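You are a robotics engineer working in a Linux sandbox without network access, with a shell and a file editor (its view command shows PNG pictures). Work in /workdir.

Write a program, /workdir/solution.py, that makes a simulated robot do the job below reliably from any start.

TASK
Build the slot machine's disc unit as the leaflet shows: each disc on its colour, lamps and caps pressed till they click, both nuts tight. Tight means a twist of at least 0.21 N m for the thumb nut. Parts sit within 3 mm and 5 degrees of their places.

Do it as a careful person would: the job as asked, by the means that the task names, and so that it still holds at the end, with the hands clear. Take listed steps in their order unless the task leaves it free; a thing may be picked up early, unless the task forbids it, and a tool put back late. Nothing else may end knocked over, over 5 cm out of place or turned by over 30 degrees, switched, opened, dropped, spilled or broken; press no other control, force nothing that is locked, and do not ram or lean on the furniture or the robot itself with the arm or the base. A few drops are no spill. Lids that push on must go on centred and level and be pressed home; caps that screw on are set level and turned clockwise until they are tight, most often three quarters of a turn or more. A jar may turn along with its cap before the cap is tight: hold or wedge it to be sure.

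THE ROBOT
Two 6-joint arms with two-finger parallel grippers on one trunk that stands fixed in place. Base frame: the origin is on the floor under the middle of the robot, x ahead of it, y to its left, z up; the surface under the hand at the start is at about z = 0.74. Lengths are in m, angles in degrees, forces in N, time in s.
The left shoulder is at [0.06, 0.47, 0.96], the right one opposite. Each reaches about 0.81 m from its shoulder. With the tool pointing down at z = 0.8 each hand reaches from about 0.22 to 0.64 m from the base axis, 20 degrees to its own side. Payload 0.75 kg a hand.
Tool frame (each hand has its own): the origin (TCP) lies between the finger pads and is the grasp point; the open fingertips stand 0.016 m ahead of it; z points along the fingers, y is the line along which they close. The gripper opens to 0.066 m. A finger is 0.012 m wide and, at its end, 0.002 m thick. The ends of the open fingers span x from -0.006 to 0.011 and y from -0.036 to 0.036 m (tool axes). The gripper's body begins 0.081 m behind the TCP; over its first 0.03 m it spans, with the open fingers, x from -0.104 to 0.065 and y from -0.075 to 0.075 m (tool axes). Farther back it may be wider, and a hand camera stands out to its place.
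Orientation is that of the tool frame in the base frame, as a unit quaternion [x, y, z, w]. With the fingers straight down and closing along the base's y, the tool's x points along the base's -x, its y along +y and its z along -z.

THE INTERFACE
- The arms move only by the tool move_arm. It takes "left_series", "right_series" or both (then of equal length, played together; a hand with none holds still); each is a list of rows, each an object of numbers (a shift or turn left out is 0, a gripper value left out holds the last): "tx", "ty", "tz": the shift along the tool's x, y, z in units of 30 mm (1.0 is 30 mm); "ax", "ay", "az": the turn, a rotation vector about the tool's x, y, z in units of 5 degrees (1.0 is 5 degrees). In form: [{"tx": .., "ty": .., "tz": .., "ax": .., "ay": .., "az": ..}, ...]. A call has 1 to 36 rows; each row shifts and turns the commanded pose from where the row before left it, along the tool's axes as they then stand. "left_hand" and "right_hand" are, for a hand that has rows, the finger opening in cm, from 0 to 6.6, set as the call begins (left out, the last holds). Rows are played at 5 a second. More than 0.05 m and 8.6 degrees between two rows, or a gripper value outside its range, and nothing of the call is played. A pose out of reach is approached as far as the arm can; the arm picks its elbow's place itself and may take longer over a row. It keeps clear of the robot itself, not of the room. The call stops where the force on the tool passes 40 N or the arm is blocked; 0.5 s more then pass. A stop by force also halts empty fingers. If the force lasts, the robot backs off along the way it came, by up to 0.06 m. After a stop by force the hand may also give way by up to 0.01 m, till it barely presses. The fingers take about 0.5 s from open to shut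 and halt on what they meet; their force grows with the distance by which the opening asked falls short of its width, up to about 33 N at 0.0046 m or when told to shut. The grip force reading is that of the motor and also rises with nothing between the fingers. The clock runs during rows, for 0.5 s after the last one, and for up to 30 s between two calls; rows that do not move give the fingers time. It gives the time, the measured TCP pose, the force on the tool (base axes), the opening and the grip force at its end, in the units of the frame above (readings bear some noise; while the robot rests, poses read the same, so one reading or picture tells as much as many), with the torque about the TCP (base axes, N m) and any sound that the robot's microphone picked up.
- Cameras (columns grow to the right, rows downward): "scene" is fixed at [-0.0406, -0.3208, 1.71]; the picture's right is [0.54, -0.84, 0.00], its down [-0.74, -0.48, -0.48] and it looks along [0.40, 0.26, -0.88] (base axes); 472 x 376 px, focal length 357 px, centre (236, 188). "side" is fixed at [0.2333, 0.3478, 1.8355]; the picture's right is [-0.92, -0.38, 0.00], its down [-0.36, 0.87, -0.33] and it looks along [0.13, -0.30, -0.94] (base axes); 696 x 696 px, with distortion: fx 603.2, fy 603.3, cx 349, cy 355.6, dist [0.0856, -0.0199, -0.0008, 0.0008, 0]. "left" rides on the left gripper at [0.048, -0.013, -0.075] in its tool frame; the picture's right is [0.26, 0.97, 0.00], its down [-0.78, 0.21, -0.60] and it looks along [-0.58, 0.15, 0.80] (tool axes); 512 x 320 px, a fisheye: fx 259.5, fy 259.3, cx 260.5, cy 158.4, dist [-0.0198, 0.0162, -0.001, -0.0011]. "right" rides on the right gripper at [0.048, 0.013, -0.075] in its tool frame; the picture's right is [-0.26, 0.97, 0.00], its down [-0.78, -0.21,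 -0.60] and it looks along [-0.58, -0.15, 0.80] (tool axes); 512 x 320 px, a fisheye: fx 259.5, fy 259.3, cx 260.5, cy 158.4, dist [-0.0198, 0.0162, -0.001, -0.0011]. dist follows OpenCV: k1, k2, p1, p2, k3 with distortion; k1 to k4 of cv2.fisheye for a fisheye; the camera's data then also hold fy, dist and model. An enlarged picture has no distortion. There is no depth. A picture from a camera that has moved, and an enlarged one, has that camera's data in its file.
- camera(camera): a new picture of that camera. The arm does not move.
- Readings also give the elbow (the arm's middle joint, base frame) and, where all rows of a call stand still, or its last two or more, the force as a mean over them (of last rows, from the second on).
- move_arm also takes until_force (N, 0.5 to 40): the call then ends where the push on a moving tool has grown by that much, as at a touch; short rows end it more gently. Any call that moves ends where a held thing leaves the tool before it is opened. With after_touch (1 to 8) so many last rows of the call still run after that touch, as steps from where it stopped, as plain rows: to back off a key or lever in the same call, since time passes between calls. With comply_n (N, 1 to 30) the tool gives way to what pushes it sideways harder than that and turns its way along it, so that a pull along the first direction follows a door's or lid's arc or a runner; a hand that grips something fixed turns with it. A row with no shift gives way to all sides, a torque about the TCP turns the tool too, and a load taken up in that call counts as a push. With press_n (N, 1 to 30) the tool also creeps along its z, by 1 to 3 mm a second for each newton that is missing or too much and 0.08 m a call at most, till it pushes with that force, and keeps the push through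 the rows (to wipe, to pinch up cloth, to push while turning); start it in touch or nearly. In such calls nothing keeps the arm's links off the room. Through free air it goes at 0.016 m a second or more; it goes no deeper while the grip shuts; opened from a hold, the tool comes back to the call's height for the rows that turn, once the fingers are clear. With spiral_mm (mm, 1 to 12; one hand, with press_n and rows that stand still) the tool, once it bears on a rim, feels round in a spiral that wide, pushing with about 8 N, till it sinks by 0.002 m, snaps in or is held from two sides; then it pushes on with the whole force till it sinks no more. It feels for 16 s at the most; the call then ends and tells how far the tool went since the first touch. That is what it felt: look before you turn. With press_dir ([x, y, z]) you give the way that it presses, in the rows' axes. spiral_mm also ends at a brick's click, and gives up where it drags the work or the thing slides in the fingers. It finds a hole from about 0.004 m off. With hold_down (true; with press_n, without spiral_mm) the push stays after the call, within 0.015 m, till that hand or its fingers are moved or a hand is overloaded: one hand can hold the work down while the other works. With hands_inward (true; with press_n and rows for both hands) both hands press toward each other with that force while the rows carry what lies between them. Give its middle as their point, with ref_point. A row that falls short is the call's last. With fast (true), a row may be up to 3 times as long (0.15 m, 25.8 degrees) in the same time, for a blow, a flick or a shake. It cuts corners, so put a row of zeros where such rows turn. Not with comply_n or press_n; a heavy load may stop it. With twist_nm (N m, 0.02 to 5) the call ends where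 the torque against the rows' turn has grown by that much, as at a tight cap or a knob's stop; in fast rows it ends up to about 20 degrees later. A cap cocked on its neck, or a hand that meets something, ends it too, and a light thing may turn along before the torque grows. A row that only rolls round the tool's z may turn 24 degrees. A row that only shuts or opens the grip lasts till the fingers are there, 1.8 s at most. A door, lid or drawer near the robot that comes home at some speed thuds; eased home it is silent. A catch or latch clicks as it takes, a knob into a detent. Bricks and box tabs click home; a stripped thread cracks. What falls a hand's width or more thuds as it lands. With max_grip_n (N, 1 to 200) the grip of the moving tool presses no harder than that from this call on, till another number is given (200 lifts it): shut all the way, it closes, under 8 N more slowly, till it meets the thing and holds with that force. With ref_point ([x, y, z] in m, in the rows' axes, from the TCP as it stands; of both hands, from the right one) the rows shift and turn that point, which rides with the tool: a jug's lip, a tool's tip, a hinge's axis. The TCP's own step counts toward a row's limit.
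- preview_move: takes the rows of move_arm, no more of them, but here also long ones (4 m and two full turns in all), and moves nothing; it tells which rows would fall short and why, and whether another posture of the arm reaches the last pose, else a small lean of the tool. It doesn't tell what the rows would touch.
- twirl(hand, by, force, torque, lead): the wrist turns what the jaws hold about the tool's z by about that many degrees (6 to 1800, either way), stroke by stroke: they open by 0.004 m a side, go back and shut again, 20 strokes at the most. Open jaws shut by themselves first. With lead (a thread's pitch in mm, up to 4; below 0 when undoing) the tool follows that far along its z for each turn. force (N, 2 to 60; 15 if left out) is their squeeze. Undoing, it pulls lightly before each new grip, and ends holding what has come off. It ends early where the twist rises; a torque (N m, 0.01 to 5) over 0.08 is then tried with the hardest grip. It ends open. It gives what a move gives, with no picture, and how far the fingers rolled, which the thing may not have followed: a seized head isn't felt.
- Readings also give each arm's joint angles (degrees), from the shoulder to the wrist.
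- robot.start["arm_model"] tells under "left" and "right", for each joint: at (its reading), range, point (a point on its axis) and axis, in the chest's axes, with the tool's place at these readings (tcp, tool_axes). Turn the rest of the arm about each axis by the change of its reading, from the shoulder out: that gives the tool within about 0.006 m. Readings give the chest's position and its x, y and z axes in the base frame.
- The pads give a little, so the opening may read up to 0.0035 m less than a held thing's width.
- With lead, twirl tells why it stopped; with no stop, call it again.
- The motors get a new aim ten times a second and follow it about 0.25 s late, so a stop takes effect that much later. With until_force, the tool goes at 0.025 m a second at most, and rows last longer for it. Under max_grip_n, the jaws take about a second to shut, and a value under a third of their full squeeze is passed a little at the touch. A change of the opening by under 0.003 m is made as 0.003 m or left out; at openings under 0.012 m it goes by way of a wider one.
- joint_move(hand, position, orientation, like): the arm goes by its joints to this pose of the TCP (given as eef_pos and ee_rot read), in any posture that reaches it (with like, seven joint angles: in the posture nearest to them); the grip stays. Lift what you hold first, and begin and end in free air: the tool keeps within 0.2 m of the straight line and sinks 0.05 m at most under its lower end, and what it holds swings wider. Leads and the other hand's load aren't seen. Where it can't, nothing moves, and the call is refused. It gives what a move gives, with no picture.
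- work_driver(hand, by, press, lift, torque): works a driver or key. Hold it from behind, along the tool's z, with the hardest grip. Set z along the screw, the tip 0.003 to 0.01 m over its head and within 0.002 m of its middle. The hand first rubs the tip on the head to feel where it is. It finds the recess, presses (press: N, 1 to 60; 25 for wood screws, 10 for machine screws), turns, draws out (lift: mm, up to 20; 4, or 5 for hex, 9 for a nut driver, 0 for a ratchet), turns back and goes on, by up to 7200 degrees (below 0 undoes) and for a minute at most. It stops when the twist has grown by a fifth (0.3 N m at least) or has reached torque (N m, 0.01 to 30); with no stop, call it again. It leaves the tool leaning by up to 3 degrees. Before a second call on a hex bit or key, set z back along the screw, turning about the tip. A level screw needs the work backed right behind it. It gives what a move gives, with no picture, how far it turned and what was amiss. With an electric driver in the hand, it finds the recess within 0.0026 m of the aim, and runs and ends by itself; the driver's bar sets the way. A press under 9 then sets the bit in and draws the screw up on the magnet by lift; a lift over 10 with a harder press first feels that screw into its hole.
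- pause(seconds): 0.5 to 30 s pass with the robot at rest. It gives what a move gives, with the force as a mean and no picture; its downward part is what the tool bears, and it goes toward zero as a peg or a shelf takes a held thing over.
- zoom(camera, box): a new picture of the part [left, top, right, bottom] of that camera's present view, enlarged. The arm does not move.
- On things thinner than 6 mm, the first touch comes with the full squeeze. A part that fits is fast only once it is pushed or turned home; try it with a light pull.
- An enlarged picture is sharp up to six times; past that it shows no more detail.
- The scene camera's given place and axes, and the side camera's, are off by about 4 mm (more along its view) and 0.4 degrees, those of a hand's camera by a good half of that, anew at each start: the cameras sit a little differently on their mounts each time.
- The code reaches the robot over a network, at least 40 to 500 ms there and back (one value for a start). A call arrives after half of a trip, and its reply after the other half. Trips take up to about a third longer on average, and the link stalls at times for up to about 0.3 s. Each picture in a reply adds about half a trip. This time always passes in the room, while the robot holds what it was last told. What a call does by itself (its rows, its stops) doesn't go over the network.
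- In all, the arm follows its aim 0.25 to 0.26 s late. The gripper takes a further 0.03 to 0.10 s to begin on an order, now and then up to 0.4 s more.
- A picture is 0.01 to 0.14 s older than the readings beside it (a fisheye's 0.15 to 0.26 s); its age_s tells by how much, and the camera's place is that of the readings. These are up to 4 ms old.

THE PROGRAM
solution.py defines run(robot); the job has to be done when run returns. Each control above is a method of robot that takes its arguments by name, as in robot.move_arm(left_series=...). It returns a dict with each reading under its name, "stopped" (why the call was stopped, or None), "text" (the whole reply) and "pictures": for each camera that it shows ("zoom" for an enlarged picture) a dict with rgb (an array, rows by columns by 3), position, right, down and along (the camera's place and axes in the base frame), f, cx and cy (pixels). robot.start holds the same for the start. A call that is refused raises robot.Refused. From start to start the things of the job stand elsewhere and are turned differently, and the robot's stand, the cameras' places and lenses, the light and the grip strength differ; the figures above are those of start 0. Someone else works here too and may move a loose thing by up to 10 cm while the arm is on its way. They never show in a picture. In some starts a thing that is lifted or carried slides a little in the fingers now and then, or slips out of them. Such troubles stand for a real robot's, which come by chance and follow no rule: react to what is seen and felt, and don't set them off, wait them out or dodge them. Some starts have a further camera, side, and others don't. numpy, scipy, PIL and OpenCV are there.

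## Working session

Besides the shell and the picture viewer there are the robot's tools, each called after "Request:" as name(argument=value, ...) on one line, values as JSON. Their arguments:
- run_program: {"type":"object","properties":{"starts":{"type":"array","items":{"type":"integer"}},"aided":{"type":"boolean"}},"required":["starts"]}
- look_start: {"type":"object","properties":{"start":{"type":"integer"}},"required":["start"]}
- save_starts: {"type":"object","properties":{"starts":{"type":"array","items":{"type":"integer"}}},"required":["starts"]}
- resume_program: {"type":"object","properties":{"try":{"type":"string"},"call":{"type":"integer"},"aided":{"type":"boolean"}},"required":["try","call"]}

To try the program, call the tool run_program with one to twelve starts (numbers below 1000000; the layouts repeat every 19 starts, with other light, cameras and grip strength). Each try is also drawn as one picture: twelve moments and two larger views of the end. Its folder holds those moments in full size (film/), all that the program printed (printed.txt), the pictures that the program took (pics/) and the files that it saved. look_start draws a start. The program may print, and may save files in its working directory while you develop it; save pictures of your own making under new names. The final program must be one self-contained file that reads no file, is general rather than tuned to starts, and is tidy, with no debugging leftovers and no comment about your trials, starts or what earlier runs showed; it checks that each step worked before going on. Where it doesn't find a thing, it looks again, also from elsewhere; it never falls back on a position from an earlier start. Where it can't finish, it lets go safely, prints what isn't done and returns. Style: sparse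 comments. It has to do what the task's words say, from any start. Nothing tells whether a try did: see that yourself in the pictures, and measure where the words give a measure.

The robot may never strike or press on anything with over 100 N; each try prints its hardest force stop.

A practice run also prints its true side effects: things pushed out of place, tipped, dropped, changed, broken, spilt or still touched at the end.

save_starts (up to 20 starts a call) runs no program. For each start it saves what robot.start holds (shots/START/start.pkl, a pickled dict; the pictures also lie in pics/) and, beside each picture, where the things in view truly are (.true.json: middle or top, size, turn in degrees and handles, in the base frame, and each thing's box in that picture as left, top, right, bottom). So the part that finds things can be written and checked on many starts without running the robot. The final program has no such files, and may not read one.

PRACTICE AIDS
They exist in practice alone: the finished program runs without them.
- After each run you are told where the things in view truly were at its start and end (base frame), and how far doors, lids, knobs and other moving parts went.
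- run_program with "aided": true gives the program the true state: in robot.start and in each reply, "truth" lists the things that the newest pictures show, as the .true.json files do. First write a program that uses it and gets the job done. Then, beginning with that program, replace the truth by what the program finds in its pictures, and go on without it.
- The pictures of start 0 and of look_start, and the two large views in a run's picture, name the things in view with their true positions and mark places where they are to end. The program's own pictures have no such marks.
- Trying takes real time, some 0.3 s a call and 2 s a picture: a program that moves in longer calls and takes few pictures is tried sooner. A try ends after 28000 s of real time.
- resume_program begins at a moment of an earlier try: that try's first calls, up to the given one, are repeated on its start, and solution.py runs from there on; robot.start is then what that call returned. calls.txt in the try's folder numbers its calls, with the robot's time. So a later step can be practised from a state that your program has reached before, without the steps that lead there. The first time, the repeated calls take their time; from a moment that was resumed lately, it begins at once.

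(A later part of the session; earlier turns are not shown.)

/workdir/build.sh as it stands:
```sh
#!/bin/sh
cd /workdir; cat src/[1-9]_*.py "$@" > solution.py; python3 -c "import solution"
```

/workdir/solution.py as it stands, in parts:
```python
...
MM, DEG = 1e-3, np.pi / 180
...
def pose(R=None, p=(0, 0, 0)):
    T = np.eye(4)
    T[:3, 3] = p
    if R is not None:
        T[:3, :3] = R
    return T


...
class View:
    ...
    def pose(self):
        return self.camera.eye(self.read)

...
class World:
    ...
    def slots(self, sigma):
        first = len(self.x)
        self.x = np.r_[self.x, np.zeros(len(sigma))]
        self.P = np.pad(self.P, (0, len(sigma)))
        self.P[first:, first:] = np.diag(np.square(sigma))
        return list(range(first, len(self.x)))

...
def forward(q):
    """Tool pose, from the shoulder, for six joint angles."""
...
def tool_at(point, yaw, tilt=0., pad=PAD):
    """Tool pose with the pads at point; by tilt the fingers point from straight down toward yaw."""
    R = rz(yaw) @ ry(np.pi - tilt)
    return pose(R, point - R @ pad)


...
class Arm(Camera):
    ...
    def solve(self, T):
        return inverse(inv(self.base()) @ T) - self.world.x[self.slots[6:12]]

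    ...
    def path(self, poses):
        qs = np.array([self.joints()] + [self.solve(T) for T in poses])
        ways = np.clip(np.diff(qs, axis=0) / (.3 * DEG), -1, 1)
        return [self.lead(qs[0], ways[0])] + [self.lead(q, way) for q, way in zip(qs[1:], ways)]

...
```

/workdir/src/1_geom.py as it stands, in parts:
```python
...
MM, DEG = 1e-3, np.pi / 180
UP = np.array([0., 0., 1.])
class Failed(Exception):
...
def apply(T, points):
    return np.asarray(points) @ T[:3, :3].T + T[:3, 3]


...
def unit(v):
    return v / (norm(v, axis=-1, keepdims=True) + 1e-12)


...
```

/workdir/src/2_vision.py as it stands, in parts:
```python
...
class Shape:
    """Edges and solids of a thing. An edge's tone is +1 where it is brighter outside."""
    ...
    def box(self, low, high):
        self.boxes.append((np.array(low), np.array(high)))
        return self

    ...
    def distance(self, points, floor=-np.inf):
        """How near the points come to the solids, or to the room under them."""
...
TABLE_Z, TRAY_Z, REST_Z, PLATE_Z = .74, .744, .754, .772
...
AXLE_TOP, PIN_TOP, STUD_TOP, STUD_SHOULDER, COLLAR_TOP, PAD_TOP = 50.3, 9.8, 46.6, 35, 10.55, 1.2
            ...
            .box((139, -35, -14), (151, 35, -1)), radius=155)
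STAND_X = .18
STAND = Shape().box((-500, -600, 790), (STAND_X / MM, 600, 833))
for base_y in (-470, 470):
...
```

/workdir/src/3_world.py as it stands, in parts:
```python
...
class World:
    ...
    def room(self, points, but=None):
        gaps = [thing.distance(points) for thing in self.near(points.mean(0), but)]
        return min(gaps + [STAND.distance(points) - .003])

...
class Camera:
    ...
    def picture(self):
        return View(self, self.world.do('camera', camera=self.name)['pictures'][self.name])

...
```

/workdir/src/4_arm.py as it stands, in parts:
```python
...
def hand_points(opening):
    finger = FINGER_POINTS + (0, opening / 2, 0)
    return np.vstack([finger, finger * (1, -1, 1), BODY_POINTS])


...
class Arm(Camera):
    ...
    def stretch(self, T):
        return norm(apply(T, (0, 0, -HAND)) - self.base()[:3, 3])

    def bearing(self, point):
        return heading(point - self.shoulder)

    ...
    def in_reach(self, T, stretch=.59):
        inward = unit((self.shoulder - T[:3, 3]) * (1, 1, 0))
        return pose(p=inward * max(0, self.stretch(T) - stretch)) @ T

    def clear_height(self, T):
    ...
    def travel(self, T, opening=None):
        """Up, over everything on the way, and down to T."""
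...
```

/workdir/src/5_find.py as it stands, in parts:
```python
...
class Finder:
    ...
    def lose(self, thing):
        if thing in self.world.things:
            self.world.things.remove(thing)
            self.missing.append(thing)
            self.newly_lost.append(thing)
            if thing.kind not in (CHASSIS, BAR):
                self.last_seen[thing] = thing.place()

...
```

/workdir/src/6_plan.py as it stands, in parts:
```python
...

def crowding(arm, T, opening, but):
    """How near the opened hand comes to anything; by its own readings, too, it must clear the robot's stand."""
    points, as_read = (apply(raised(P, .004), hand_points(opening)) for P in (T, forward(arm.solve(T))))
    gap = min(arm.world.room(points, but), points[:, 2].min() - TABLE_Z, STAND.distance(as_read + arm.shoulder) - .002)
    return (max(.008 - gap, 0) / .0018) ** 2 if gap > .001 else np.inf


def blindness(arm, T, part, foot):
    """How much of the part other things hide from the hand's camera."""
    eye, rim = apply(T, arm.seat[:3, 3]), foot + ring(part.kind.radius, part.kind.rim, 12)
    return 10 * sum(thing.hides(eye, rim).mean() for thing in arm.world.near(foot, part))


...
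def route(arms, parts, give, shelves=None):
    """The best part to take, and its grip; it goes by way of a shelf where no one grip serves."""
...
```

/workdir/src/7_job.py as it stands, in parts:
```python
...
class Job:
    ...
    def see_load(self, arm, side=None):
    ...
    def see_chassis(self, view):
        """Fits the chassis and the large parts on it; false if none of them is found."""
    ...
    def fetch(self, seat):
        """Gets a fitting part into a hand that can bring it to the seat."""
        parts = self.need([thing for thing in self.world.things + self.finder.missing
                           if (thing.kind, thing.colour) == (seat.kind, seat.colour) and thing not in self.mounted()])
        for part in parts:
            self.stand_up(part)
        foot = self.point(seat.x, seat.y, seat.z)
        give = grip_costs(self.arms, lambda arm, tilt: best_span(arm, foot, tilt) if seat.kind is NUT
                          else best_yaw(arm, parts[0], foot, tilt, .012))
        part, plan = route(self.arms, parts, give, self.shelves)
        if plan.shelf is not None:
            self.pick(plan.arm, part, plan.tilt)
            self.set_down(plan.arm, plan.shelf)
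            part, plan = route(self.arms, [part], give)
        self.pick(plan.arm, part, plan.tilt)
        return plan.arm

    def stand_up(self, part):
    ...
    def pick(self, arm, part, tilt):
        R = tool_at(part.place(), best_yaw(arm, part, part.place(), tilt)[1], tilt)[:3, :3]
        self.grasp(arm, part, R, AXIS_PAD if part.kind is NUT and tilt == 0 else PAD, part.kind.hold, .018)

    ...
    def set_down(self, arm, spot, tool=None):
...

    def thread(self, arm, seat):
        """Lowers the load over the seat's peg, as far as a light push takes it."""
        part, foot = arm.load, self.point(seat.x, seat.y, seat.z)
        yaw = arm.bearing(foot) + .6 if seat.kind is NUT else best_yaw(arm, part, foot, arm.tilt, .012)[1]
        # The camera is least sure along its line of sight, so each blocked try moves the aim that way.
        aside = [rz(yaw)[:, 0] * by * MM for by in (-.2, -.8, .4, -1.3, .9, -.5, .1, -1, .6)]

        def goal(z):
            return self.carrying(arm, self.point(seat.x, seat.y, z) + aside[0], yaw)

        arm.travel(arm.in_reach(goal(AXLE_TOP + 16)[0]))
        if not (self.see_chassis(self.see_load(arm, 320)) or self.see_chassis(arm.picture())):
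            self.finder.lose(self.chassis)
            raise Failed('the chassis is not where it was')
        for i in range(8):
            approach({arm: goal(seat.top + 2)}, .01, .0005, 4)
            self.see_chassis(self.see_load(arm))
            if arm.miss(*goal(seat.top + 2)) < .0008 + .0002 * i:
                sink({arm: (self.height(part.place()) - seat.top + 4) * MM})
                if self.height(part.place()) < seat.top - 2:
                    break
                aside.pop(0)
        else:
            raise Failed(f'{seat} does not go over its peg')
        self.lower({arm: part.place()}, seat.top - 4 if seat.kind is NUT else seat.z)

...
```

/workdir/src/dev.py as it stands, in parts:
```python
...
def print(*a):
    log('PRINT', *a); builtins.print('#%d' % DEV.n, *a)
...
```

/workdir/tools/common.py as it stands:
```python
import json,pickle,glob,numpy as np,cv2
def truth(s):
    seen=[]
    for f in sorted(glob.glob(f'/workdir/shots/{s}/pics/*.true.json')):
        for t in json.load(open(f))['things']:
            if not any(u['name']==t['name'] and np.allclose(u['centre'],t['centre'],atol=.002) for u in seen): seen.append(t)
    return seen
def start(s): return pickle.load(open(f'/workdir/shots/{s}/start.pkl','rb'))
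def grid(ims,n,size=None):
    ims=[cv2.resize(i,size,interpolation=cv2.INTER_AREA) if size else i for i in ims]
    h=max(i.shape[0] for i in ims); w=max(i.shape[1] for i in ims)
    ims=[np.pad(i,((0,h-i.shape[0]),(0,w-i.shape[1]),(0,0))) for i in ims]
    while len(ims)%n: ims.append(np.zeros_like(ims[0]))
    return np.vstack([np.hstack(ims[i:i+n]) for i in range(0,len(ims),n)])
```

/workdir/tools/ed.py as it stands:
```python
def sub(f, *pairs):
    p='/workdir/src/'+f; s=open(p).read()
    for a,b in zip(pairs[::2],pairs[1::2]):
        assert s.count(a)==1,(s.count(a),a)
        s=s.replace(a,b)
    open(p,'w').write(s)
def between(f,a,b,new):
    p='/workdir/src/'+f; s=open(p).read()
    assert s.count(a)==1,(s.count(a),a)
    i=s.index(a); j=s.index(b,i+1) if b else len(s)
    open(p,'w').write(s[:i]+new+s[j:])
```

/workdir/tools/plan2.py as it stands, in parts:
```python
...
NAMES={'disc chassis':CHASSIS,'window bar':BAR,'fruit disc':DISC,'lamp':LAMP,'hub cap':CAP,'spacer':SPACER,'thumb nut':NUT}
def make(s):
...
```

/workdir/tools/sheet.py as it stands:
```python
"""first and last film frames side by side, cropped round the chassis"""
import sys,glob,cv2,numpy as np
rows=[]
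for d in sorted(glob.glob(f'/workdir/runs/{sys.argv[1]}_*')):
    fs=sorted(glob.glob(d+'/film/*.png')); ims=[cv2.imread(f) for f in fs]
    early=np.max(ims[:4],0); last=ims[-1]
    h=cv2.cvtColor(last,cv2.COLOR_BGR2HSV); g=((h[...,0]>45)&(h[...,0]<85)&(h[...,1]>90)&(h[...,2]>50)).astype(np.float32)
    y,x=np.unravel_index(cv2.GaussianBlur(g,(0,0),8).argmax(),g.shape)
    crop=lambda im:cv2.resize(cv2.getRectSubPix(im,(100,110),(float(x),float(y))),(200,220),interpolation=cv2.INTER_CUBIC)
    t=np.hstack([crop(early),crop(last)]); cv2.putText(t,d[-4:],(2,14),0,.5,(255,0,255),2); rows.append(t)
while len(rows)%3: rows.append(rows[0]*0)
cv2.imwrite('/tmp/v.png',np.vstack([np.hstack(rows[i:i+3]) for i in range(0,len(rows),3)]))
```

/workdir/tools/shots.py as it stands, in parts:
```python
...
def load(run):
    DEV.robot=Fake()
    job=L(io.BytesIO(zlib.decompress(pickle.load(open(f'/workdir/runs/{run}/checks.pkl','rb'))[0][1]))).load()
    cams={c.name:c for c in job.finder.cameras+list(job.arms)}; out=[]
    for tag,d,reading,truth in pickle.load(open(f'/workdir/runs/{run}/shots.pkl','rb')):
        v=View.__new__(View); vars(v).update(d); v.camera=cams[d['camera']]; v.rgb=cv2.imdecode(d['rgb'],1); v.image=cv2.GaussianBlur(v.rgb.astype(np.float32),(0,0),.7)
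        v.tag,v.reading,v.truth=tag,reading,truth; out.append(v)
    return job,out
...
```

```bash
cd /workdir && cat > /tmp/a5.py <<'E'
import sys,glob,pickle,zlib,io; sys.path[:0]=['/workdir/tools','/workdir']
from plan2 import *
import solution as S
np.set_printoptions(precision=1,suppress=True,linewidth=200)
for s in range(19):
    xs=sorted((round(t['centre'][0]*1e3),round(t['centre'][1]*1e3),t['name']) for t in truth(s) if t['name'] in NAMES and t['name']!='window bar')
    print(s,[x for x in xs if x[0]<235])
class Any:
    def __init__(s,*a,**k): pass
class L(pickle.Unpickler):
    def persistent_load(s,i): return getattr(S,i,None)
    def find_class(s,m,n):
        try: return super().find_class(m,n)
        except Exception: return Any
offs=[]
for f in sorted(glob.glob('runs/0[23]*/checks.pkl')):
    try:
        c=pickle.load(open(f,'rb'))
        job=L(io.BytesIO(zlib.decompress(c[max(c)][1]))).load()
    except Exception as e: continue
    st=f.split('start')[1].split('/')[0]
    if any(o[0]==st for o in offs): continue
    offs.append((st,[job.world.x[a.slots[:12]] for a in job.arms]))
pickle.dump(offs,open('/tmp/offs.pkl','wb'))
job=make(0); arm=job.arms[1]; D=[]
for st,xs in offs:
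    for x in xs:
        job.world.x[arm.slots[:12]]=x
        T=tool_at(np.array([.2,-.4,.753]),0,-25*DEG)
        D.append((pose(p=arm.shoulder)@forward(arm.solve(T))-T)[:3,3]*1e3)
D=np.array(D); print(len(D),D.std(0),np.sort(D[:,0]))
E
python3 /tmp/a5.py
```

```text
0 []
1 []
2 []
3 []
4 []
5 []
6 []
7 []
8 []
9 []
10 []
11 []
12 [(203, -411, 'thumb nut'), (227, -309, 'thumb nut')]
13 []
14 []
15 [(196, -425, 'thumb nut'), (199, -321, 'thumb nut')]
16 []
17 []
18 []
160 [3.1 3.2 1.7] [-10.9  -6.7  -6.3  -5.9  -5.2  -4.8  -4.7  -4.5  -4.4  -4.2  -4.1  -3.9  -3.6  -3.6  -3.6  -3.6  -3.5  -3.1  -3.1  -2.9  -2.7  -2.6  -2.5  -2.5  -2.4  -2.4  -2.3  -2.3  -2.2  -2.2  -2.2  -2.1  -2.1
  -2.1  -1.8  -1.8  -1.8  -1.7  -1.5  -1.5  -1.4  -1.3  -1.3  -1.2  -1.2  -1.2  -1.2  -1.1  -1.1  -1.1  -1.   -1.   -1.   -0.9  -0.9  -0.8  -0.8  -0.6  -0.6  -0.6  -0.5  -0.5  -0.3  -0.3  -0.2  -0.1
  -0.1  -0.   -0.   -0.    0.1   0.1   0.2   0.2   0.4   0.4   0.6   0.7   0.8   0.9   0.9   1.    1.1   1.1   1.2   1.2   1.3   1.4   1.4   1.6   1.6   1.6   1.6   1.7   1.7   1.9   1.9   1.9   1.9
   2.    2.    2.1   2.1   2.2   2.2   2.2   2.2   2.3   2.4   2.4   2.5   2.5   2.5   2.5   2.5   2.6   2.6   2.6   2.7   2.7   2.7   2.8   2.9   2.9   2.9   3.1   3.1   3.1   3.1   3.1   3.2   3.2
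   3.2   3.5   3.5   3.5   3.6   3.6   3.6   3.7   3.8   3.9   4.1   4.1   4.2   4.2   4.3   4.4   4.4   4.4   4.5   4.6   4.7   5.    5.    5.2   5.4   5.8   7.8  11.8]
```

```bash
cd /workdir && cat > /tmp/e2.py <<'E'
import sys; sys.path.insert(0,'tools')
from ed import *
sub('4_arm.py',
"""        inward = unit((self.shoulder - T[:3, 3]) * (1, 1, 0))
        return pose(p=inward * max(0, self.stretch(T) - stretch)) @ T
""",
"""        inward = unit((self.shoulder - T[:3, 3]) * (1, 1, 0)) * max(0, self.stretch(T) - stretch)
        off_stand = max(0, STAND_X + .035 - T[0, 3]), 0, 0
        return pose(p=inward + off_stand) @ T
""")
sub('6_plan.py',"STAND.distance(as_read + arm.shoulder) - .002","STAND.distance(as_read + arm.shoulder)")
sub('7_job.py',
"""        part, plan = route(self.arms, parts, give, self.shelves)
        if plan.shelf is not None:
            self.pick(plan.arm, part, plan.tilt)
            self.set_down(plan.arm, plan.shelf)
            part, plan = route(self.arms, [part], give)
        self.pick(plan.arm, part, plan.tilt)
        return plan.arm
""",
"""        for shelves in (self.shelves, self.shelves, None):
            part, plan = route(self.arms, parts, give, shelves)
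            self.pick(plan.arm, part, plan.tilt)
            if plan.shelf is None:
                return plan.arm
            self.set_down(plan.arm, plan.shelf)
            parts = [part]
""",
"""        arm.travel(arm.in_reach(goal(AXLE_TOP + 16)[0]))
        if not (self.see_chassis(self.see_load(arm, 320)) or self.see_chassis(arm.picture())):
            self.finder.lose(self.chassis)
            raise Failed('the chassis is not where it was')
        for i in range(8):
""",
"""        self.bring(arm, arm.in_reach(goal(AXLE_TOP + 16)[0]))
        for i in range(8):
""",
'''    def thread(self, arm, seat):
''',
'''    def bring(self, arm, T):
        """Carries the load over the chassis; where it hides the chassis there, the hand looks from higher up."""
        arm.travel(T)
        if self.see_chassis(self.see_load(arm, 320)) or self.see_chassis(arm.picture()):
            return
        arm.travel(arm.in_reach(tool_at(T[:3, 3] + UP * .05, arm.bearing(T[:3, 3])), .57))
        if not (self.see_chassis(self.see_load(arm, 320)) or self.see_chassis(arm.picture())):
            self.finder.lose(self.chassis)
            raise Failed('the chassis is not where it was')
        arm.travel(T)

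    def thread(self, arm, seat):
''')
E
python3 /tmp/e2.py && ./build.sh && grep -n "in_reach" src/*.py | cut -c1-170 && sed -i 's/^    for arm in job.arms: job.world.x.*/    import pickle; O=pickle.load(open("\/tmp\/offs.pkl","rb"))\n    for arm in job.arms: job.world.x[arm.slots[:12]]=O[rng.integers(len(O))][1][rng.integers(2)]/' tools/plan2.py && ( (seq 0 18; seq 34 19 400; seq 31 19 200) | xargs -P 2 -n 8 python3 tools/plan2.py > /tmp/plan2.txt; grep -c . /tmp/plan2.txt; grep -E "FAIL" /tmp/plan2.txt | cut -c1-700; awk '$1%19==15' /tmp/plan2.txt | sed 's/^\([0-9]*\).*|ba[^|]*/\1 /')
```

```text
src/4_arm.py:222:    def in_reach(self, T, stretch=.59):
src/4_arm.py:237:        return self.go(raised(self.pose(), by / 3), self.in_reach(raised(self.pose(), by), .6))
src/4_arm.py:247:            way = [self.in_reach(raised(W, max(0, z - W[2, 3]))) for W, z in zip(way, heights)]
src/5_find.py:108:        poses = [arm.in_reach(tool_at(point, arm.bearing(point), tilt) @ back) for tilt in np.arange(-.4, .7, .2)]
src/7_job.py:94:            arm.travel(arm.in_reach(tool_at(point, arm.bearing(point), tilt) @ pose(rz(spin * arm.sign)), .575))
src/7_job.py:167:                arm.travel(arm.in_reach(tool_at(over, arm.bearing(over) + spin, .3)), opening=WIDE)
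src/7_job.py:238:        arm.travel(arm.in_reach(raised(grip(), .04)), opening=part.across(R) + spare)
src/7_job.py:289:        arm.travel(arm.in_reach(over(.025)[0]))
src/7_job.py:309:        arm.travel(arm.in_reach(tool_at(T[:3, 3] + UP * .05, arm.bearing(T[:3, 3])), .57))
src/7_job.py:325:        self.bring(arm, arm.in_reach(goal(AXLE_TOP + 16)[0]))
src/7_job.py:436:            arm.travel(arm.in_reach(raised(bar.pose() @ G, .04)), opening=BAR_OPENING)
src/7_job.py:575:            arm.travel(arm.in_reach(tool_at(foot + UP * .045, arm.bearing(foot), tilt)), opening=NUT.width + .012)
48
167 cpu 12.1/4.1  |la r+20(3)(1) |la r-5(0)(1) |la r-5(0)(1) |di l+5(0)(0) |di l+25(3)(2) |di l+20(2)>0.26,0.00,20>r+0(0)(0) |ca r+25(3)(2) |ca r-5(0)(1) |ca r-10(0)(0) |sp r+35(6)(7) |sp r-20(1)(3) |ba shiftl[0,0](0)shiftr[-0,0](0)l[0,0](0)r[10,-6](1) |nu FAIL Failed('no grip brings the nut to its place') |nu FAIL Failed('no grip brings the nut to its place')
15 |nu r-15(12)>0.29,-0.04,0>l+5(1)(7) |nu r-25(4)(21)
34 |nu r-15(13)>0.29,-0.04,0>l+0(3)(5) |nu r-25(5)(21)
53 |nu r-15(12)>0.29,-0.04,0>l+5(1)(7) |nu r-25(4)(20)
72 |nu r-25(5)>0.29,-0.04,0>l+5(1)(7) |nu r-15(12)(13)
91 |nu r-15(12)>0.29,-0.04,0>l+0(2)(5) |nu r-25(5)(22)
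110 |nu r-15(14)>0.29,-0.04,0>l+5(1)(7) |nu r-20(15)(16)
129 |nu r-15(12)>0.29,-0.04,0>l+5(1)(7) |nu r-25(4)(21)
148 |nu r-25(4)>0.29,-0.04,0>l+5(1)(7) |nu r-15(12)(13)
167 |nu FAIL Failed('no grip brings the nut to its place') |nu FAIL Failed('no grip brings the nut to its place')
186 |nu r-15(12)>0.29,-0.04,0>l+5(0)(7) |nu r-25(4)(21)
205 |nu r-15(12)>0.29,-0.04,0>l+5(1)(7) |nu r-25(5)(21)
224 |nu r-15(12)>0.29,-0.04,0>l+0(3)(5) |nu r-25(5)(21)
243 |nu r-15(12)>0.29,-0.04,0>l+0(3)(5) |nu r-25(4)(21)
262 |nu r-15(12)>0.29,-0.04,0>l+0(3)(5) |nu r-25(5)(21)
281 |nu r-15(12)>0.29,-0.04,0>l+5(1)(7) |nu r-25(5)(22)
300 |nu r-25(7)>0.29,-0.04,0>l+5(1)(7) |nu r-25(9)(21)
319 |nu r-25(5)>0.29,-0.04,0>l+0(3)(5) |nu r-15(12)(13)
338 |nu r-15(12)>0.29,-0.04,0>l+5(1)(7) |nu r-25(4)(21)
357 |nu r-25(10)>0.29,-0.04,0>l+0(3)(5) |nu r-25(13)(21)
376 |nu r-25(4)>0.29,-0.04,0>l+5(0)(7) |nu r-15(12)(13)
395 |nu r-25(7)>0.29,-0.04,0>l+5(1)(7) |nu r-25(9)(21)
```

```bash
cd /workdir && cat > /tmp/e3.py <<'E'
import sys; sys.path.insert(0,'tools')
from ed import *
between('6_plan.py','def crowding','def blindness','''def crowding(arm, T, opening, but):
    """How near the opened hand comes to anything; by its own readings, too, it must clear the stand's ledge."""
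    points = apply(T, hand_points(opening)) + UP * .004
    as_read = apply(forward(arm.solve(T)), hand_points(opening)) + arm.shoulder + UP * .004
    gap = min(arm.world.room(points, but), points[:, 2].min() - TABLE_Z,
              STAND.distance(as_read[as_read[:, 2] > STAND_Z - .015]))
    return (max(.008 - gap, 0) / .0018) ** 2 if gap > .001 else np.inf


''')
sub('2_vision.py',"""STAND_X = .18
STAND = Shape().box((-500, -600, 790), (STAND_X / MM, 600, 833))""","""STAND_X, STAND_Z = .18, .79
STAND = Shape().box((-500, -600, STAND_Z / MM), (STAND_X / MM, 600, 833))""")
E
python3 /tmp/e3.py && sed -n 8,34p src/6_plan.py && ./build.sh && python3 tools/plan2.py 167 110 | sed 's/^\([0-9]*\).*|ba[^|]*/\1 /'; cat /tmp/o.py
```

```text
    """How awkward a pose is for the arm; it counts against a pose that the arm has balked near it."""
    stretch = arm.stretch(T)
    if stretch > .592:
        return np.inf
    q = arm.solve(T)
    if (q < LOWEST).any() or (q > HIGHEST).any():
        return np.inf
    excess = (stretch - .54) / .015, (.25 - stretch) / .02, (35 - q[4] / DEG) / 8, (np.pi - lean(T)) / (20 * DEG)
    balks = sum(norm((S - T)[:3, 3]) < .08 and norm((S - T)[:3, :3]) < .75 for S in arm.shunned)
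    return (np.maximum(excess, 0) ** 2).sum() + 20 * balks


def crowding(arm, T, opening, but):
    """How near the opened hand comes to anything; by its own readings, too, it must clear the stand's ledge."""
    points = apply(T, hand_points(opening)) + UP * .004
    as_read = apply(forward(arm.solve(T)), hand_points(opening)) + arm.shoulder + UP * .004
    gap = min(arm.world.room(points, but), points[:, 2].min() - TABLE_Z,
              STAND.distance(as_read[as_read[:, 2] > STAND_Z - .015]))
    return (max(.008 - gap, 0) / .0018) ** 2 if gap > .001 else np.inf


def blindness(arm, T, part, foot):
    """How much of the part other things hide from the hand's camera."""
    eye, rim = apply(T, arm.seat[:3, 3]), foot + ring(part.kind.radius, part.kind.rim, 12)
    return 10 * sum(thing.hides(eye, rim).mean() for thing in arm.world.near(foot, part))


167 |nu r-30(15)>0.28,-0.09,0>l+15(2)(13) |nu r-35(12)>0.35,-0.33,4>r+0(0)(5)
110 |nu r-25(5)>0.29,-0.04,0>l+5(1)(7) |nu r-15(14)(13)
def _run(robot):
    job = Job(robot); rng = np.random.default_rng(1); out = []
    for arm in job.arms: arm.jump(arm.solve(arm.home))
    for arm in job.arms[::-1]:
        qs = [np.array([26.1, 7.1, 143.9, 27.3, 47.5, -147.4]) * DEG, arm.solve(tool_at(np.array([.199, -.321, .753]), 152 * DEG, 25 * DEG))] if arm.sign < 0 else []
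        while len(qs) < (900 if arm.sign < 0 else 300):
            p = np.array([.185 + rng.exponential(.05), arm.sign * rng.uniform(0.05, .55), rng.choice([.755, .755, .8, .88])])
            T = tool_at(p, arm.bearing(p) + rng.uniform(-150, 150) * DEG, rng.uniform(-35, 45) * DEG)
            if strain(arm, T) + crowding(arm, T, .04, None) < 40: qs.append(arm.solve(T))
        for q in qs:
            way = np.linspace(arm.aim, q, 13)
            rows = [r for a, b in zip(way, way[1:]) for r in rows_between(forward(a), forward(b), 1)]
            try: text = robot.r.preview_move(**{arm.name + '_series': rows})['text']
            except robot.Refused as e: text = 'REF ' + str(e)
            out.append((arm.sign, q, text))
    pickle.dump(out, open('previews.pkl', 'wb'))
    for o in out[:2]: print(o[2][:400])
    arm = job.arms[1]
    with suppress(Failed): arm.travel(raised(arm.pose(out[1][1]), .04))
    arm.jump(out[0][1], False)
```

```bash
cd /workdir && ./build.sh src/dev.py && python3 -c "import solution" && python3 tools/sheet.py 036
```

```text
(no output)
```

View /tmp/v.png

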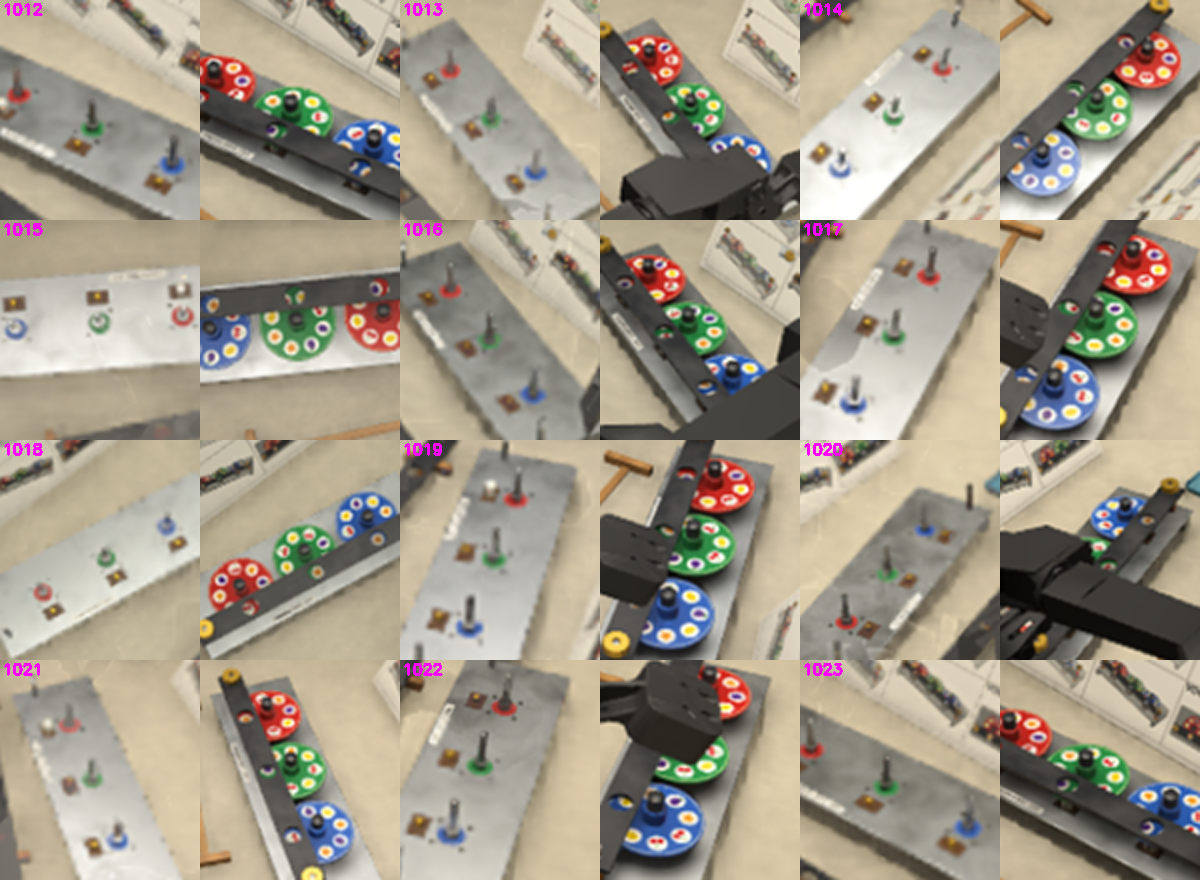

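Request:
run_program(starts=[1022,1019,1017,1041,1060,1079,1038,1057])

```text
start 1022: the program ran to its end; ended at 1434 s after 820 calls; force stops 0; side effects: none; picture: runs/039_start1022/film.png
truly, at the start (base frame, m): disc chassis middle [0.402, -0.066, 0.781], turned -98.0 degrees; fruit disc middle [0.587, 0.323, 0.755], turned 78.0 degrees; fruit disc middle [0.401, 0.237, 0.755], turned -71.0 degrees; fruit disc middle [0.612, 0.183, 0.755], turned 88.0 degrees; window bar middle [0.251, -0.039, 0.757], turned -102.0 degrees; spacer middle [0.249, -0.323, 0.758], turned -92.0 degrees; spacer middle [0.246, -0.427, 0.758], turned -92.0 degrees; lamp middle [0.349, -0.326, 0.753], turned -92.0 degrees; hub cap middle [0.299, -0.324, 0.752], turned -92.0 degrees; lamp middle [0.347, -0.378, 0.753], turned -92.0 degrees; hub cap middle [0.297, -0.376, 0.752], turned -92.0 degrees; lamp middle [0.346, -0.429, 0.753], turned -92.0 degrees; hub cap middle [0.296, -0.428, 0.752], turned -92.0 degrees; thumb nut middle [0.199, -0.321, 0.751], turned -92.0 degrees; thumb nut middle [0.196, -0.425, 0.751], turned -92.0 degrees; wooden rest middle [0.251, -0.039, 0.747], turned -102.0 degrees
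truly, at the end (base frame, m): disc chassis middle [0.4, -0.066, 0.781], turned -97.0 degrees; fruit disc middle [0.417, 0.043, 0.798], turned 44.0 degrees; fruit disc middle [0.404, -0.066, 0.798], turned -34.0 degrees; fruit disc middle [0.389, -0.175, 0.798], turned 97.0 degrees; window bar middle [0.37, -0.062, 0.804], turned -97.0 degrees; spacer middle [0.394, 0.122, 0.787], turned -143.0 degrees; spacer middle [0.346, -0.245, 0.787], turned -68.0 degrees; lamp middle [0.383, 0.048, 0.783], turned 7.0 degrees; hub cap middle [0.417, 0.043, 0.822], turned -8.0 degrees; lamp middle [0.369, -0.062, 0.783], turned -87.0 degrees; hub cap middle [0.403, -0.066, 0.822], turned -64.0 degrees; lamp middle [0.355, -0.171, 0.783], turned -86.0 degrees; hub cap middle [0.389, -0.175, 0.822], turned -61.0 degrees; thumb nut middle [0.393, 0.122, 0.814], turned -14.0 degrees; thumb nut middle [0.346, -0.245, 0.814], turned -32.0 degrees; parts tray middle [0.272, -0.375, 0.746], turned -92.0 degrees
#675 Nut tightened with 0.32 N m.
#819 Nut tightened with 0.35 N m.
#820 The disc unit is built.

start 1019: the program ran to its end; ended at 1197 s after 877 calls; force stops 0; side effects: none; picture: runs/039_start1019/film.png
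truly, at the start (base frame, m): disc chassis middle [0.418, -0.034, 0.781], turned -94.0 degrees; fruit disc middle [0.524, 0.477, 0.755], turned 134.0 degrees; fruit disc middle [0.456, 0.339, 0.755], turned -5.0 degrees; fruit disc middle [0.679, 0.269, 0.755], turned -81.0 degrees; window bar middle [0.261, 0.011, 0.757], turned -106.0 degrees; spacer middle [0.275, -0.321, 0.758], turned -103.0 degrees; spacer middle [0.252, -0.422, 0.758], turned -103.0 degrees; lamp middle [0.373, -0.343, 0.753], turned -103.0 degrees; hub cap middle [0.324, -0.332, 0.752], turned -103.0 degrees; lamp middle [0.361, -0.394, 0.753], turned -103.0 degrees; hub cap middle [0.312, -0.383, 0.752], turned -103.0 degrees; lamp middle [0.349, -0.445, 0.753], turned -103.0 degrees; hub cap middle [0.301, -0.433, 0.752], turned -103.0 degrees; thumb nut middle [0.227, -0.309, 0.751], turned -103.0 degrees; thumb nut middle [0.203, -0.411, 0.751], turned -103.0 degrees; wooden rest middle [0.261, 0.011, 0.747], turned -106.0 degrees
truly, at the end (base frame, m): disc chassis middle [0.417, -0.034, 0.781], turned -95.0 degrees; fruit disc middle [0.429, 0.075, 0.798], turned 84.0 degrees; fruit disc middle [0.42, -0.035, 0.798], turned 18.0 degrees; fruit disc middle [0.412, -0.145, 0.798], turned -86.0 degrees; window bar middle [0.386, -0.031, 0.804], turned -95.0 degrees; spacer middle [0.401, 0.152, 0.787], turned -90.0 degrees; spacer middle [0.371, -0.216, 0.787], turned -72.0 degrees; lamp middle [0.395, 0.078, 0.783], turned -128.0 degrees; hub cap middle [0.411, -0.144, 0.822], turned -87.0 degrees; lamp middle [0.386, -0.032, 0.783], turned -92.0 degrees; hub cap middle [0.429, 0.075, 0.822], turned 7.0 degrees; lamp middle [0.378, -0.142, 0.783], turned -93.0 degrees; hub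 cap middle [0.42, -0.035, 0.822], turned -152.0 degrees; thumb nut middle [0.401, 0.152, 0.814], turned -26.0 degrees; thumb nut middle [0.372, -0.216, 0.814], turned -46.0 degrees; parts tray middle [0.288, -0.377, 0.746], turned -103.0 degrees
#254 Trouble: the cap is not where it was
#748 Nut tightened with 0.32 N m.
#876 Nut tightened with 0.37 N m.
#877 The disc unit is built.

start 1017: the program ran to its end; ended at 1140 s after 801 calls; force stops 0; side effects: none; picture: runs/039_start1017/film.png
truly, at the start (base frame, m): disc chassis middle [0.413, -0.095, 0.781], turned -96.0 degrees; fruit disc middle [0.338, 0.409, 0.755], turned -156.0 degrees; fruit disc middle [0.353, 0.267, 0.755], turned -92.0 degrees; fruit disc middle [0.611, 0.157, 0.755], turned -110.0 degrees; window bar middle [0.254, -0.072, 0.757], turned -92.0 degrees; spacer middle [0.344, -0.368, 0.758], turned -103.0 degrees; spacer middle [0.32, -0.469, 0.758], turned -103.0 degrees; lamp middle [0.441, -0.391, 0.753], turned -103.0 degrees; hub cap middle [0.393, -0.38, 0.752], turned -103.0 degrees; lamp middle [0.43, -0.442, 0.753], turned -103.0 degrees; hub cap middle [0.381, -0.43, 0.752], turned -103.0 degrees; lamp middle [0.418, -0.492, 0.753], turned -103.0 degrees; hub cap middle [0.369, -0.481, 0.752], turned -103.0 degrees; thumb nut middle [0.295, -0.357, 0.751], turned -103.0 degrees; thumb nut middle [0.272, -0.458, 0.751], turned -103.0 degrees; wooden rest middle [0.254, -0.072, 0.747], turned -92.0 degrees
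truly, at the end (base frame, m): disc chassis middle [0.412, -0.095, 0.781], turned -96.0 degrees; fruit disc middle [0.427, 0.015, 0.798], turned -119.0 degrees; fruit disc middle [0.414, -0.095, 0.798], turned -161.0 degrees; fruit disc middle [0.403, -0.204, 0.798], turned -176.0 degrees; window bar middle [0.38, -0.091, 0.804], turned -96.0 degrees; spacer middle [0.401, 0.092, 0.787], turned -7.0 degrees; spacer middle [0.36, -0.275, 0.787], turned -73.0 degrees; lamp middle [0.393, 0.018, 0.783], turned -14.0 degrees; hub cap middle [0.427, 0.014, 0.822], turned -7.0 degrees; lamp middle [0.381, -0.091, 0.783], turned -89.0 degrees; hub cap middle [0.415, -0.095, 0.822], turned -65.0 degrees; lamp middle [0.369, -0.2, 0.783], turned -89.0 degrees; hub cap middle [0.403, -0.204, 0.822], turned -65.0 degrees; thumb nut middle [0.401, 0.093, 0.814], turned -33.0 degrees; thumb nut middle [0.36, -0.275, 0.814], turned -51.0 degrees; parts tray middle [0.357, -0.424, 0.746], turned -103.0 degrees
#513 Trouble: the nut has slipped
#669 Nut tightened with 0.34 N m.
#800 Nut tightened with 0.37 N m.
#801 The disc unit is built.

start 1041: the program ran to its end; ended at 1285 s after 843 calls; force stops 0; side effects: none; picture: runs/039_start1041/film.png
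truly, at the start (base frame, m): disc chassis middle [0.402, -0.066, 0.781], turned -98.0 degrees; fruit disc middle [0.587, 0.323, 0.755], turned 78.0 degrees; fruit disc middle [0.401, 0.237, 0.755], turned -71.0 degrees; fruit disc middle [0.612, 0.183, 0.755], turned 88.0 degrees; window bar middle [0.251, -0.039, 0.757], turned -102.0 degrees; spacer middle [0.249, -0.323, 0.758], turned -92.0 degrees; spacer middle [0.246, -0.427, 0.758], turned -92.0 degrees; lamp middle [0.349, -0.326, 0.753], turned -92.0 degrees; hub cap middle [0.299, -0.324, 0.752], turned -92.0 degrees; lamp middle [0.347, -0.378, 0.753], turned -92.0 degrees; hub cap middle [0.297, -0.376, 0.752], turned -92.0 degrees; lamp middle [0.346, -0.429, 0.753], turned -92.0 degrees; hub cap middle [0.296, -0.428, 0.752], turned -92.0 degrees; thumb nut middle [0.199, -0.321, 0.751], turned -92.0 degrees; thumb nut middle [0.196, -0.425, 0.751], turned -92.0 degrees; wooden rest middle [0.251, -0.039, 0.747], turned -102.0 degrees
truly, at the end (base frame, m): disc chassis middle [0.401, -0.066, 0.781], turned -98.0 degrees; fruit disc middle [0.419, 0.043, 0.798], turned 43.0 degrees; fruit disc middle [0.404, -0.066, 0.798], turned -34.0 degrees; fruit disc middle [0.389, -0.175, 0.798], turned 97.0 degrees; window bar middle [0.371, -0.062, 0.804], turned -98.0 degrees; spacer middle [0.396, 0.122, 0.787], turned -144.0 degrees; spacer middle [0.346, -0.245, 0.787], turned -68.0 degrees; hub cap middle [0.419, 0.043, 0.822], turned -144.0 degrees; hub cap middle [0.404, -0.066, 0.822], turned -64.0 degrees; lamp middle [0.356, -0.171, 0.783], turned -86.0 degrees; hub cap middle [0.39, -0.175, 0.822], turned -60.0 degrees; thumb nut middle [0.395, 0.122, 0.814], turned -18.0 degrees; thumb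 nut middle [0.346, -0.245, 0.814], turned -31.0 degrees; parts tray middle [0.272, -0.375, 0.746], turned -92.0 degrees; leaflet middle [0.682, -0.21, 0.873], turned -102.0 degrees
#675 Nut tightened with 0.33 N m.
#842 Nut tightened with 0.33 N m.
#843 The disc unit is built.

start 1060: the program ran to its end; ended at 1611 s after 924 calls; force stops 0; side effects: none; picture: runs/039_start1060/film.png
truly, at the start (base frame, m): disc chassis middle [0.402, -0.066, 0.781], turned -98.0 degrees; fruit disc middle [0.587, 0.323, 0.755], turned 78.0 degrees; fruit disc middle [0.401, 0.237, 0.755], turned -71.0 degrees; fruit disc middle [0.612, 0.183, 0.755], turned 88.0 degrees; window bar middle [0.251, -0.039, 0.757], turned -102.0 degrees; spacer middle [0.249, -0.323, 0.758], turned -92.0 degrees; spacer middle [0.246, -0.427, 0.758], turned -92.0 degrees; lamp middle [0.349, -0.326, 0.753], turned -92.0 degrees; hub cap middle [0.299, -0.324, 0.752], turned -92.0 degrees; lamp middle [0.347, -0.378, 0.753], turned -92.0 degrees; hub cap middle [0.297, -0.376, 0.752], turned -92.0 degrees; lamp middle [0.346, -0.429, 0.753], turned -92.0 degrees; hub cap middle [0.296, -0.428, 0.752], turned -92.0 degrees; thumb nut middle [0.199, -0.321, 0.751], turned -92.0 degrees; thumb nut middle [0.196, -0.425, 0.751], turned -92.0 degrees; wooden rest middle [0.251, -0.039, 0.747], turned -102.0 degrees
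truly, at the end (base frame, m): disc chassis middle [0.401, -0.066, 0.781], turned -98.0 degrees; fruit disc middle [0.419, 0.043, 0.798], turned 43.0 degrees; fruit disc middle [0.405, -0.067, 0.798], turned -35.0 degrees; fruit disc middle [0.39, -0.175, 0.798], turned 97.0 degrees; window bar middle [0.37, -0.061, 0.804], turned -98.0 degrees; spacer middle [0.395, 0.122, 0.787], turned -142.0 degrees; spacer middle [0.346, -0.245, 0.787], turned -67.0 degrees; lamp middle [0.385, 0.047, 0.783], turned 15.0 degrees; hub cap middle [0.419, 0.043, 0.822], turned -143.0 degrees; lamp middle [0.371, -0.062, 0.783], turned -88.0 degrees; hub cap middle [0.404, -0.066, 0.822], turned -65.0 degrees; lamp middle [0.356, -0.171, 0.783], turned -85.0 degrees; hub cap middle [0.39, -0.175, 0.822], turned -62.0 degrees; thumb nut middle [0.395, 0.122, 0.814], turned -94.0 degrees; thumb nut middle [0.346, -0.245, 0.814], turned -35.0 degrees; parts tray middle [0.273, -0.375, 0.746], turned -92.0 degrees
#525 Trouble: the nut has slipped
#740 Nut tightened with 0.33 N m.
#923 Nut tightened with 0.31 N m.
#924 The disc unit is built.

start 1079: the program ran to its end; ended at 1248 s after 966 calls; force stops 0; side effects: none; picture: runs/039_start1079/film.png
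truly, at the start (base frame, m): disc chassis middle [0.402, -0.066, 0.781], turned -98.0 degrees; fruit disc middle [0.587, 0.323, 0.755], turned 78.0 degrees; fruit disc middle [0.401, 0.237, 0.755], turned -71.0 degrees; fruit disc middle [0.612, 0.183, 0.755], turned 88.0 degrees; window bar middle [0.251, -0.039, 0.757], turned -102.0 degrees; spacer middle [0.249, -0.323, 0.758], turned -92.0 degrees; spacer middle [0.246, -0.427, 0.758], turned -92.0 degrees; lamp middle [0.349, -0.326, 0.753], turned -92.0 degrees; hub cap middle [0.299, -0.324, 0.752], turned -92.0 degrees; lamp middle [0.347, -0.378, 0.753], turned -92.0 degrees; hub cap middle [0.297, -0.376, 0.752], turned -92.0 degrees; lamp middle [0.346, -0.429, 0.753], turned -92.0 degrees; hub cap middle [0.296, -0.428, 0.752], turned -92.0 degrees; thumb nut middle [0.199, -0.321, 0.751], turned -92.0 degrees; thumb nut middle [0.196, -0.425, 0.751], turned -92.0 degrees; wooden rest middle [0.251, -0.039, 0.747], turned -102.0 degrees
truly, at the end (base frame, m): disc chassis middle [0.4, -0.066, 0.781], turned -98.0 degrees; fruit disc middle [0.418, 0.043, 0.798], turned 48.0 degrees; fruit disc middle [0.403, -0.067, 0.798], turned -34.0 degrees; fruit disc middle [0.388, -0.176, 0.798], turned 97.0 degrees; window bar middle [0.369, -0.061, 0.804], turned -98.0 degrees; spacer middle [0.394, 0.122, 0.787], turned -144.0 degrees; spacer middle [0.344, -0.245, 0.787], turned -68.0 degrees; lamp middle [0.384, 0.047, 0.783], turned -136.0 degrees; hub cap middle [0.418, 0.043, 0.822], turned 7.0 degrees; lamp middle [0.369, -0.062, 0.783], turned -91.0 degrees; hub cap middle [0.403, -0.066, 0.822], turned -65.0 degrees; lamp middle [0.354, -0.171, 0.783], turned -85.0 degrees; hub cap middle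 [0.388, -0.175, 0.822], turned -61.0 degrees; thumb nut middle [0.394, 0.122, 0.814], turned -19.0 degrees; thumb nut middle [0.344, -0.245, 0.814], turned -34.0 degrees; parts tray middle [0.272, -0.375, 0.746], turned -92.0 degrees
#771 Nut tightened with 0.30 N m.
#965 Nut tightened with 0.30 N m.
#966 The disc unit is built.

start 1038: the program ran to its end; ended at 1361 s after 961 calls; force stops 0; side effects: none; picture: runs/039_start1038/film.png
truly, at the start (base frame, m): disc chassis middle [0.418, -0.034, 0.781], turned -94.0 degrees; fruit disc middle [0.524, 0.477, 0.755], turned 134.0 degrees; fruit disc middle [0.456, 0.339, 0.755], turned -5.0 degrees; fruit disc middle [0.679, 0.269, 0.755], turned -81.0 degrees; window bar middle [0.261, 0.011, 0.757], turned -106.0 degrees; spacer middle [0.275, -0.321, 0.758], turned -103.0 degrees; spacer middle [0.252, -0.422, 0.758], turned -103.0 degrees; lamp middle [0.373, -0.343, 0.753], turned -103.0 degrees; hub cap middle [0.324, -0.332, 0.752], turned -103.0 degrees; lamp middle [0.361, -0.394, 0.753], turned -103.0 degrees; hub cap middle [0.312, -0.383, 0.752], turned -103.0 degrees; lamp middle [0.349, -0.445, 0.753], turned -103.0 degrees; hub cap middle [0.301, -0.433, 0.752], turned -103.0 degrees; thumb nut middle [0.227, -0.309, 0.751], turned -103.0 degrees; thumb nut middle [0.203, -0.411, 0.751], turned -103.0 degrees; wooden rest middle [0.261, 0.011, 0.747], turned -106.0 degrees
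truly, at the end (base frame, m): disc chassis middle [0.414, -0.036, 0.781], turned -95.0 degrees; fruit disc middle [0.428, 0.074, 0.798], turned 85.0 degrees; fruit disc middle [0.417, -0.036, 0.798], turned 17.0 degrees; fruit disc middle [0.408, -0.146, 0.798], turned -154.0 degrees; window bar middle [0.383, -0.032, 0.804], turned -95.0 degrees; spacer middle [0.401, 0.151, 0.787], turned -62.0 degrees; spacer middle [0.366, -0.217, 0.787], turned -75.0 degrees; lamp middle [0.394, 0.077, 0.783], turned -129.0 degrees; hub cap middle [0.428, 0.073, 0.822], turned -139.0 degrees; lamp middle [0.384, -0.033, 0.783], turned -94.0 degrees; hub cap middle [0.407, -0.146, 0.822], turned -94.0 degrees; lamp middle [0.373, -0.143, 0.783], turned -93.0 degrees; hub cap middle [0.417, -0.036, 0.822], turned -153.0 degrees; thumb nut middle [0.401, 0.151, 0.814], turned -25.0 degrees; thumb nut middle [0.366, -0.217, 0.814], turned -48.0 degrees; parts tray middle [0.288, -0.377, 0.746], turned -103.0 degrees
#280 Trouble: the cap is not where it was
#811 Nut tightened with 0.33 N m.
#960 Nut tightened with 0.34 N m.
#961 The disc unit is built.

start 1057: the program ran to its end; ended at 1424 s after 838 calls; force stops 0; side effects: none; picture: runs/039_start1057/film.png
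truly, at the start (base frame, m): disc chassis middle [0.418, -0.034, 0.781], turned -94.0 degrees; fruit disc middle [0.524, 0.477, 0.755], turned 134.0 degrees; fruit disc middle [0.456, 0.339, 0.755], turned -5.0 degrees; fruit disc middle [0.679, 0.269, 0.755], turned -81.0 degrees; window bar middle [0.261, 0.011, 0.757], turned -106.0 degrees; spacer middle [0.275, -0.321, 0.758], turned -103.0 degrees; spacer middle [0.252, -0.422, 0.758], turned -103.0 degrees; lamp middle [0.373, -0.343, 0.753], turned -103.0 degrees; hub cap middle [0.324, -0.332, 0.752], turned -103.0 degrees; lamp middle [0.361, -0.394, 0.753], turned -103.0 degrees; hub cap middle [0.312, -0.383, 0.752], turned -103.0 degrees; lamp middle [0.349, -0.445, 0.753], turned -103.0 degrees; hub cap middle [0.301, -0.433, 0.752], turned -103.0 degrees; thumb nut middle [0.227, -0.309, 0.751], turned -103.0 degrees; thumb nut middle [0.203, -0.411, 0.751], turned -103.0 degrees; wooden rest middle [0.261, 0.011, 0.747], turned -106.0 degrees
truly, at the end (base frame, m): disc chassis middle [0.417, -0.034, 0.781], turned -94.0 degrees; fruit disc middle [0.429, 0.075, 0.798], turned 87.0 degrees; fruit disc middle [0.42, -0.035, 0.798], turned 16.0 degrees; fruit disc middle [0.412, -0.145, 0.798], turned -91.0 degrees; window bar middle [0.386, -0.032, 0.804], turned -95.0 degrees; spacer middle [0.401, 0.152, 0.787], turned -60.0 degrees; spacer middle [0.372, -0.217, 0.787], turned -76.0 degrees; lamp middle [0.395, 0.078, 0.783], turned -125.0 degrees; hub cap middle [0.429, 0.075, 0.822], turned -133.0 degrees; lamp middle [0.386, -0.032, 0.783], turned -93.0 degrees; hub cap middle [0.42, -0.035, 0.822], turned -160.0 degrees; lamp middle [0.378, -0.142, 0.783], turned -93.0 degrees; hub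 cap middle [0.412, -0.144, 0.822], turned -69.0 degrees; thumb nut middle [0.4, 0.152, 0.814], turned -25.0 degrees; thumb nut middle [0.372, -0.217, 0.814], turned -47.0 degrees; parts tray middle [0.288, -0.377, 0.746], turned -103.0 degrees
#701 Nut tightened with 0.35 N m.
#837 Nut tightened with 0.34 N m.
#838 The disc unit is built.
```

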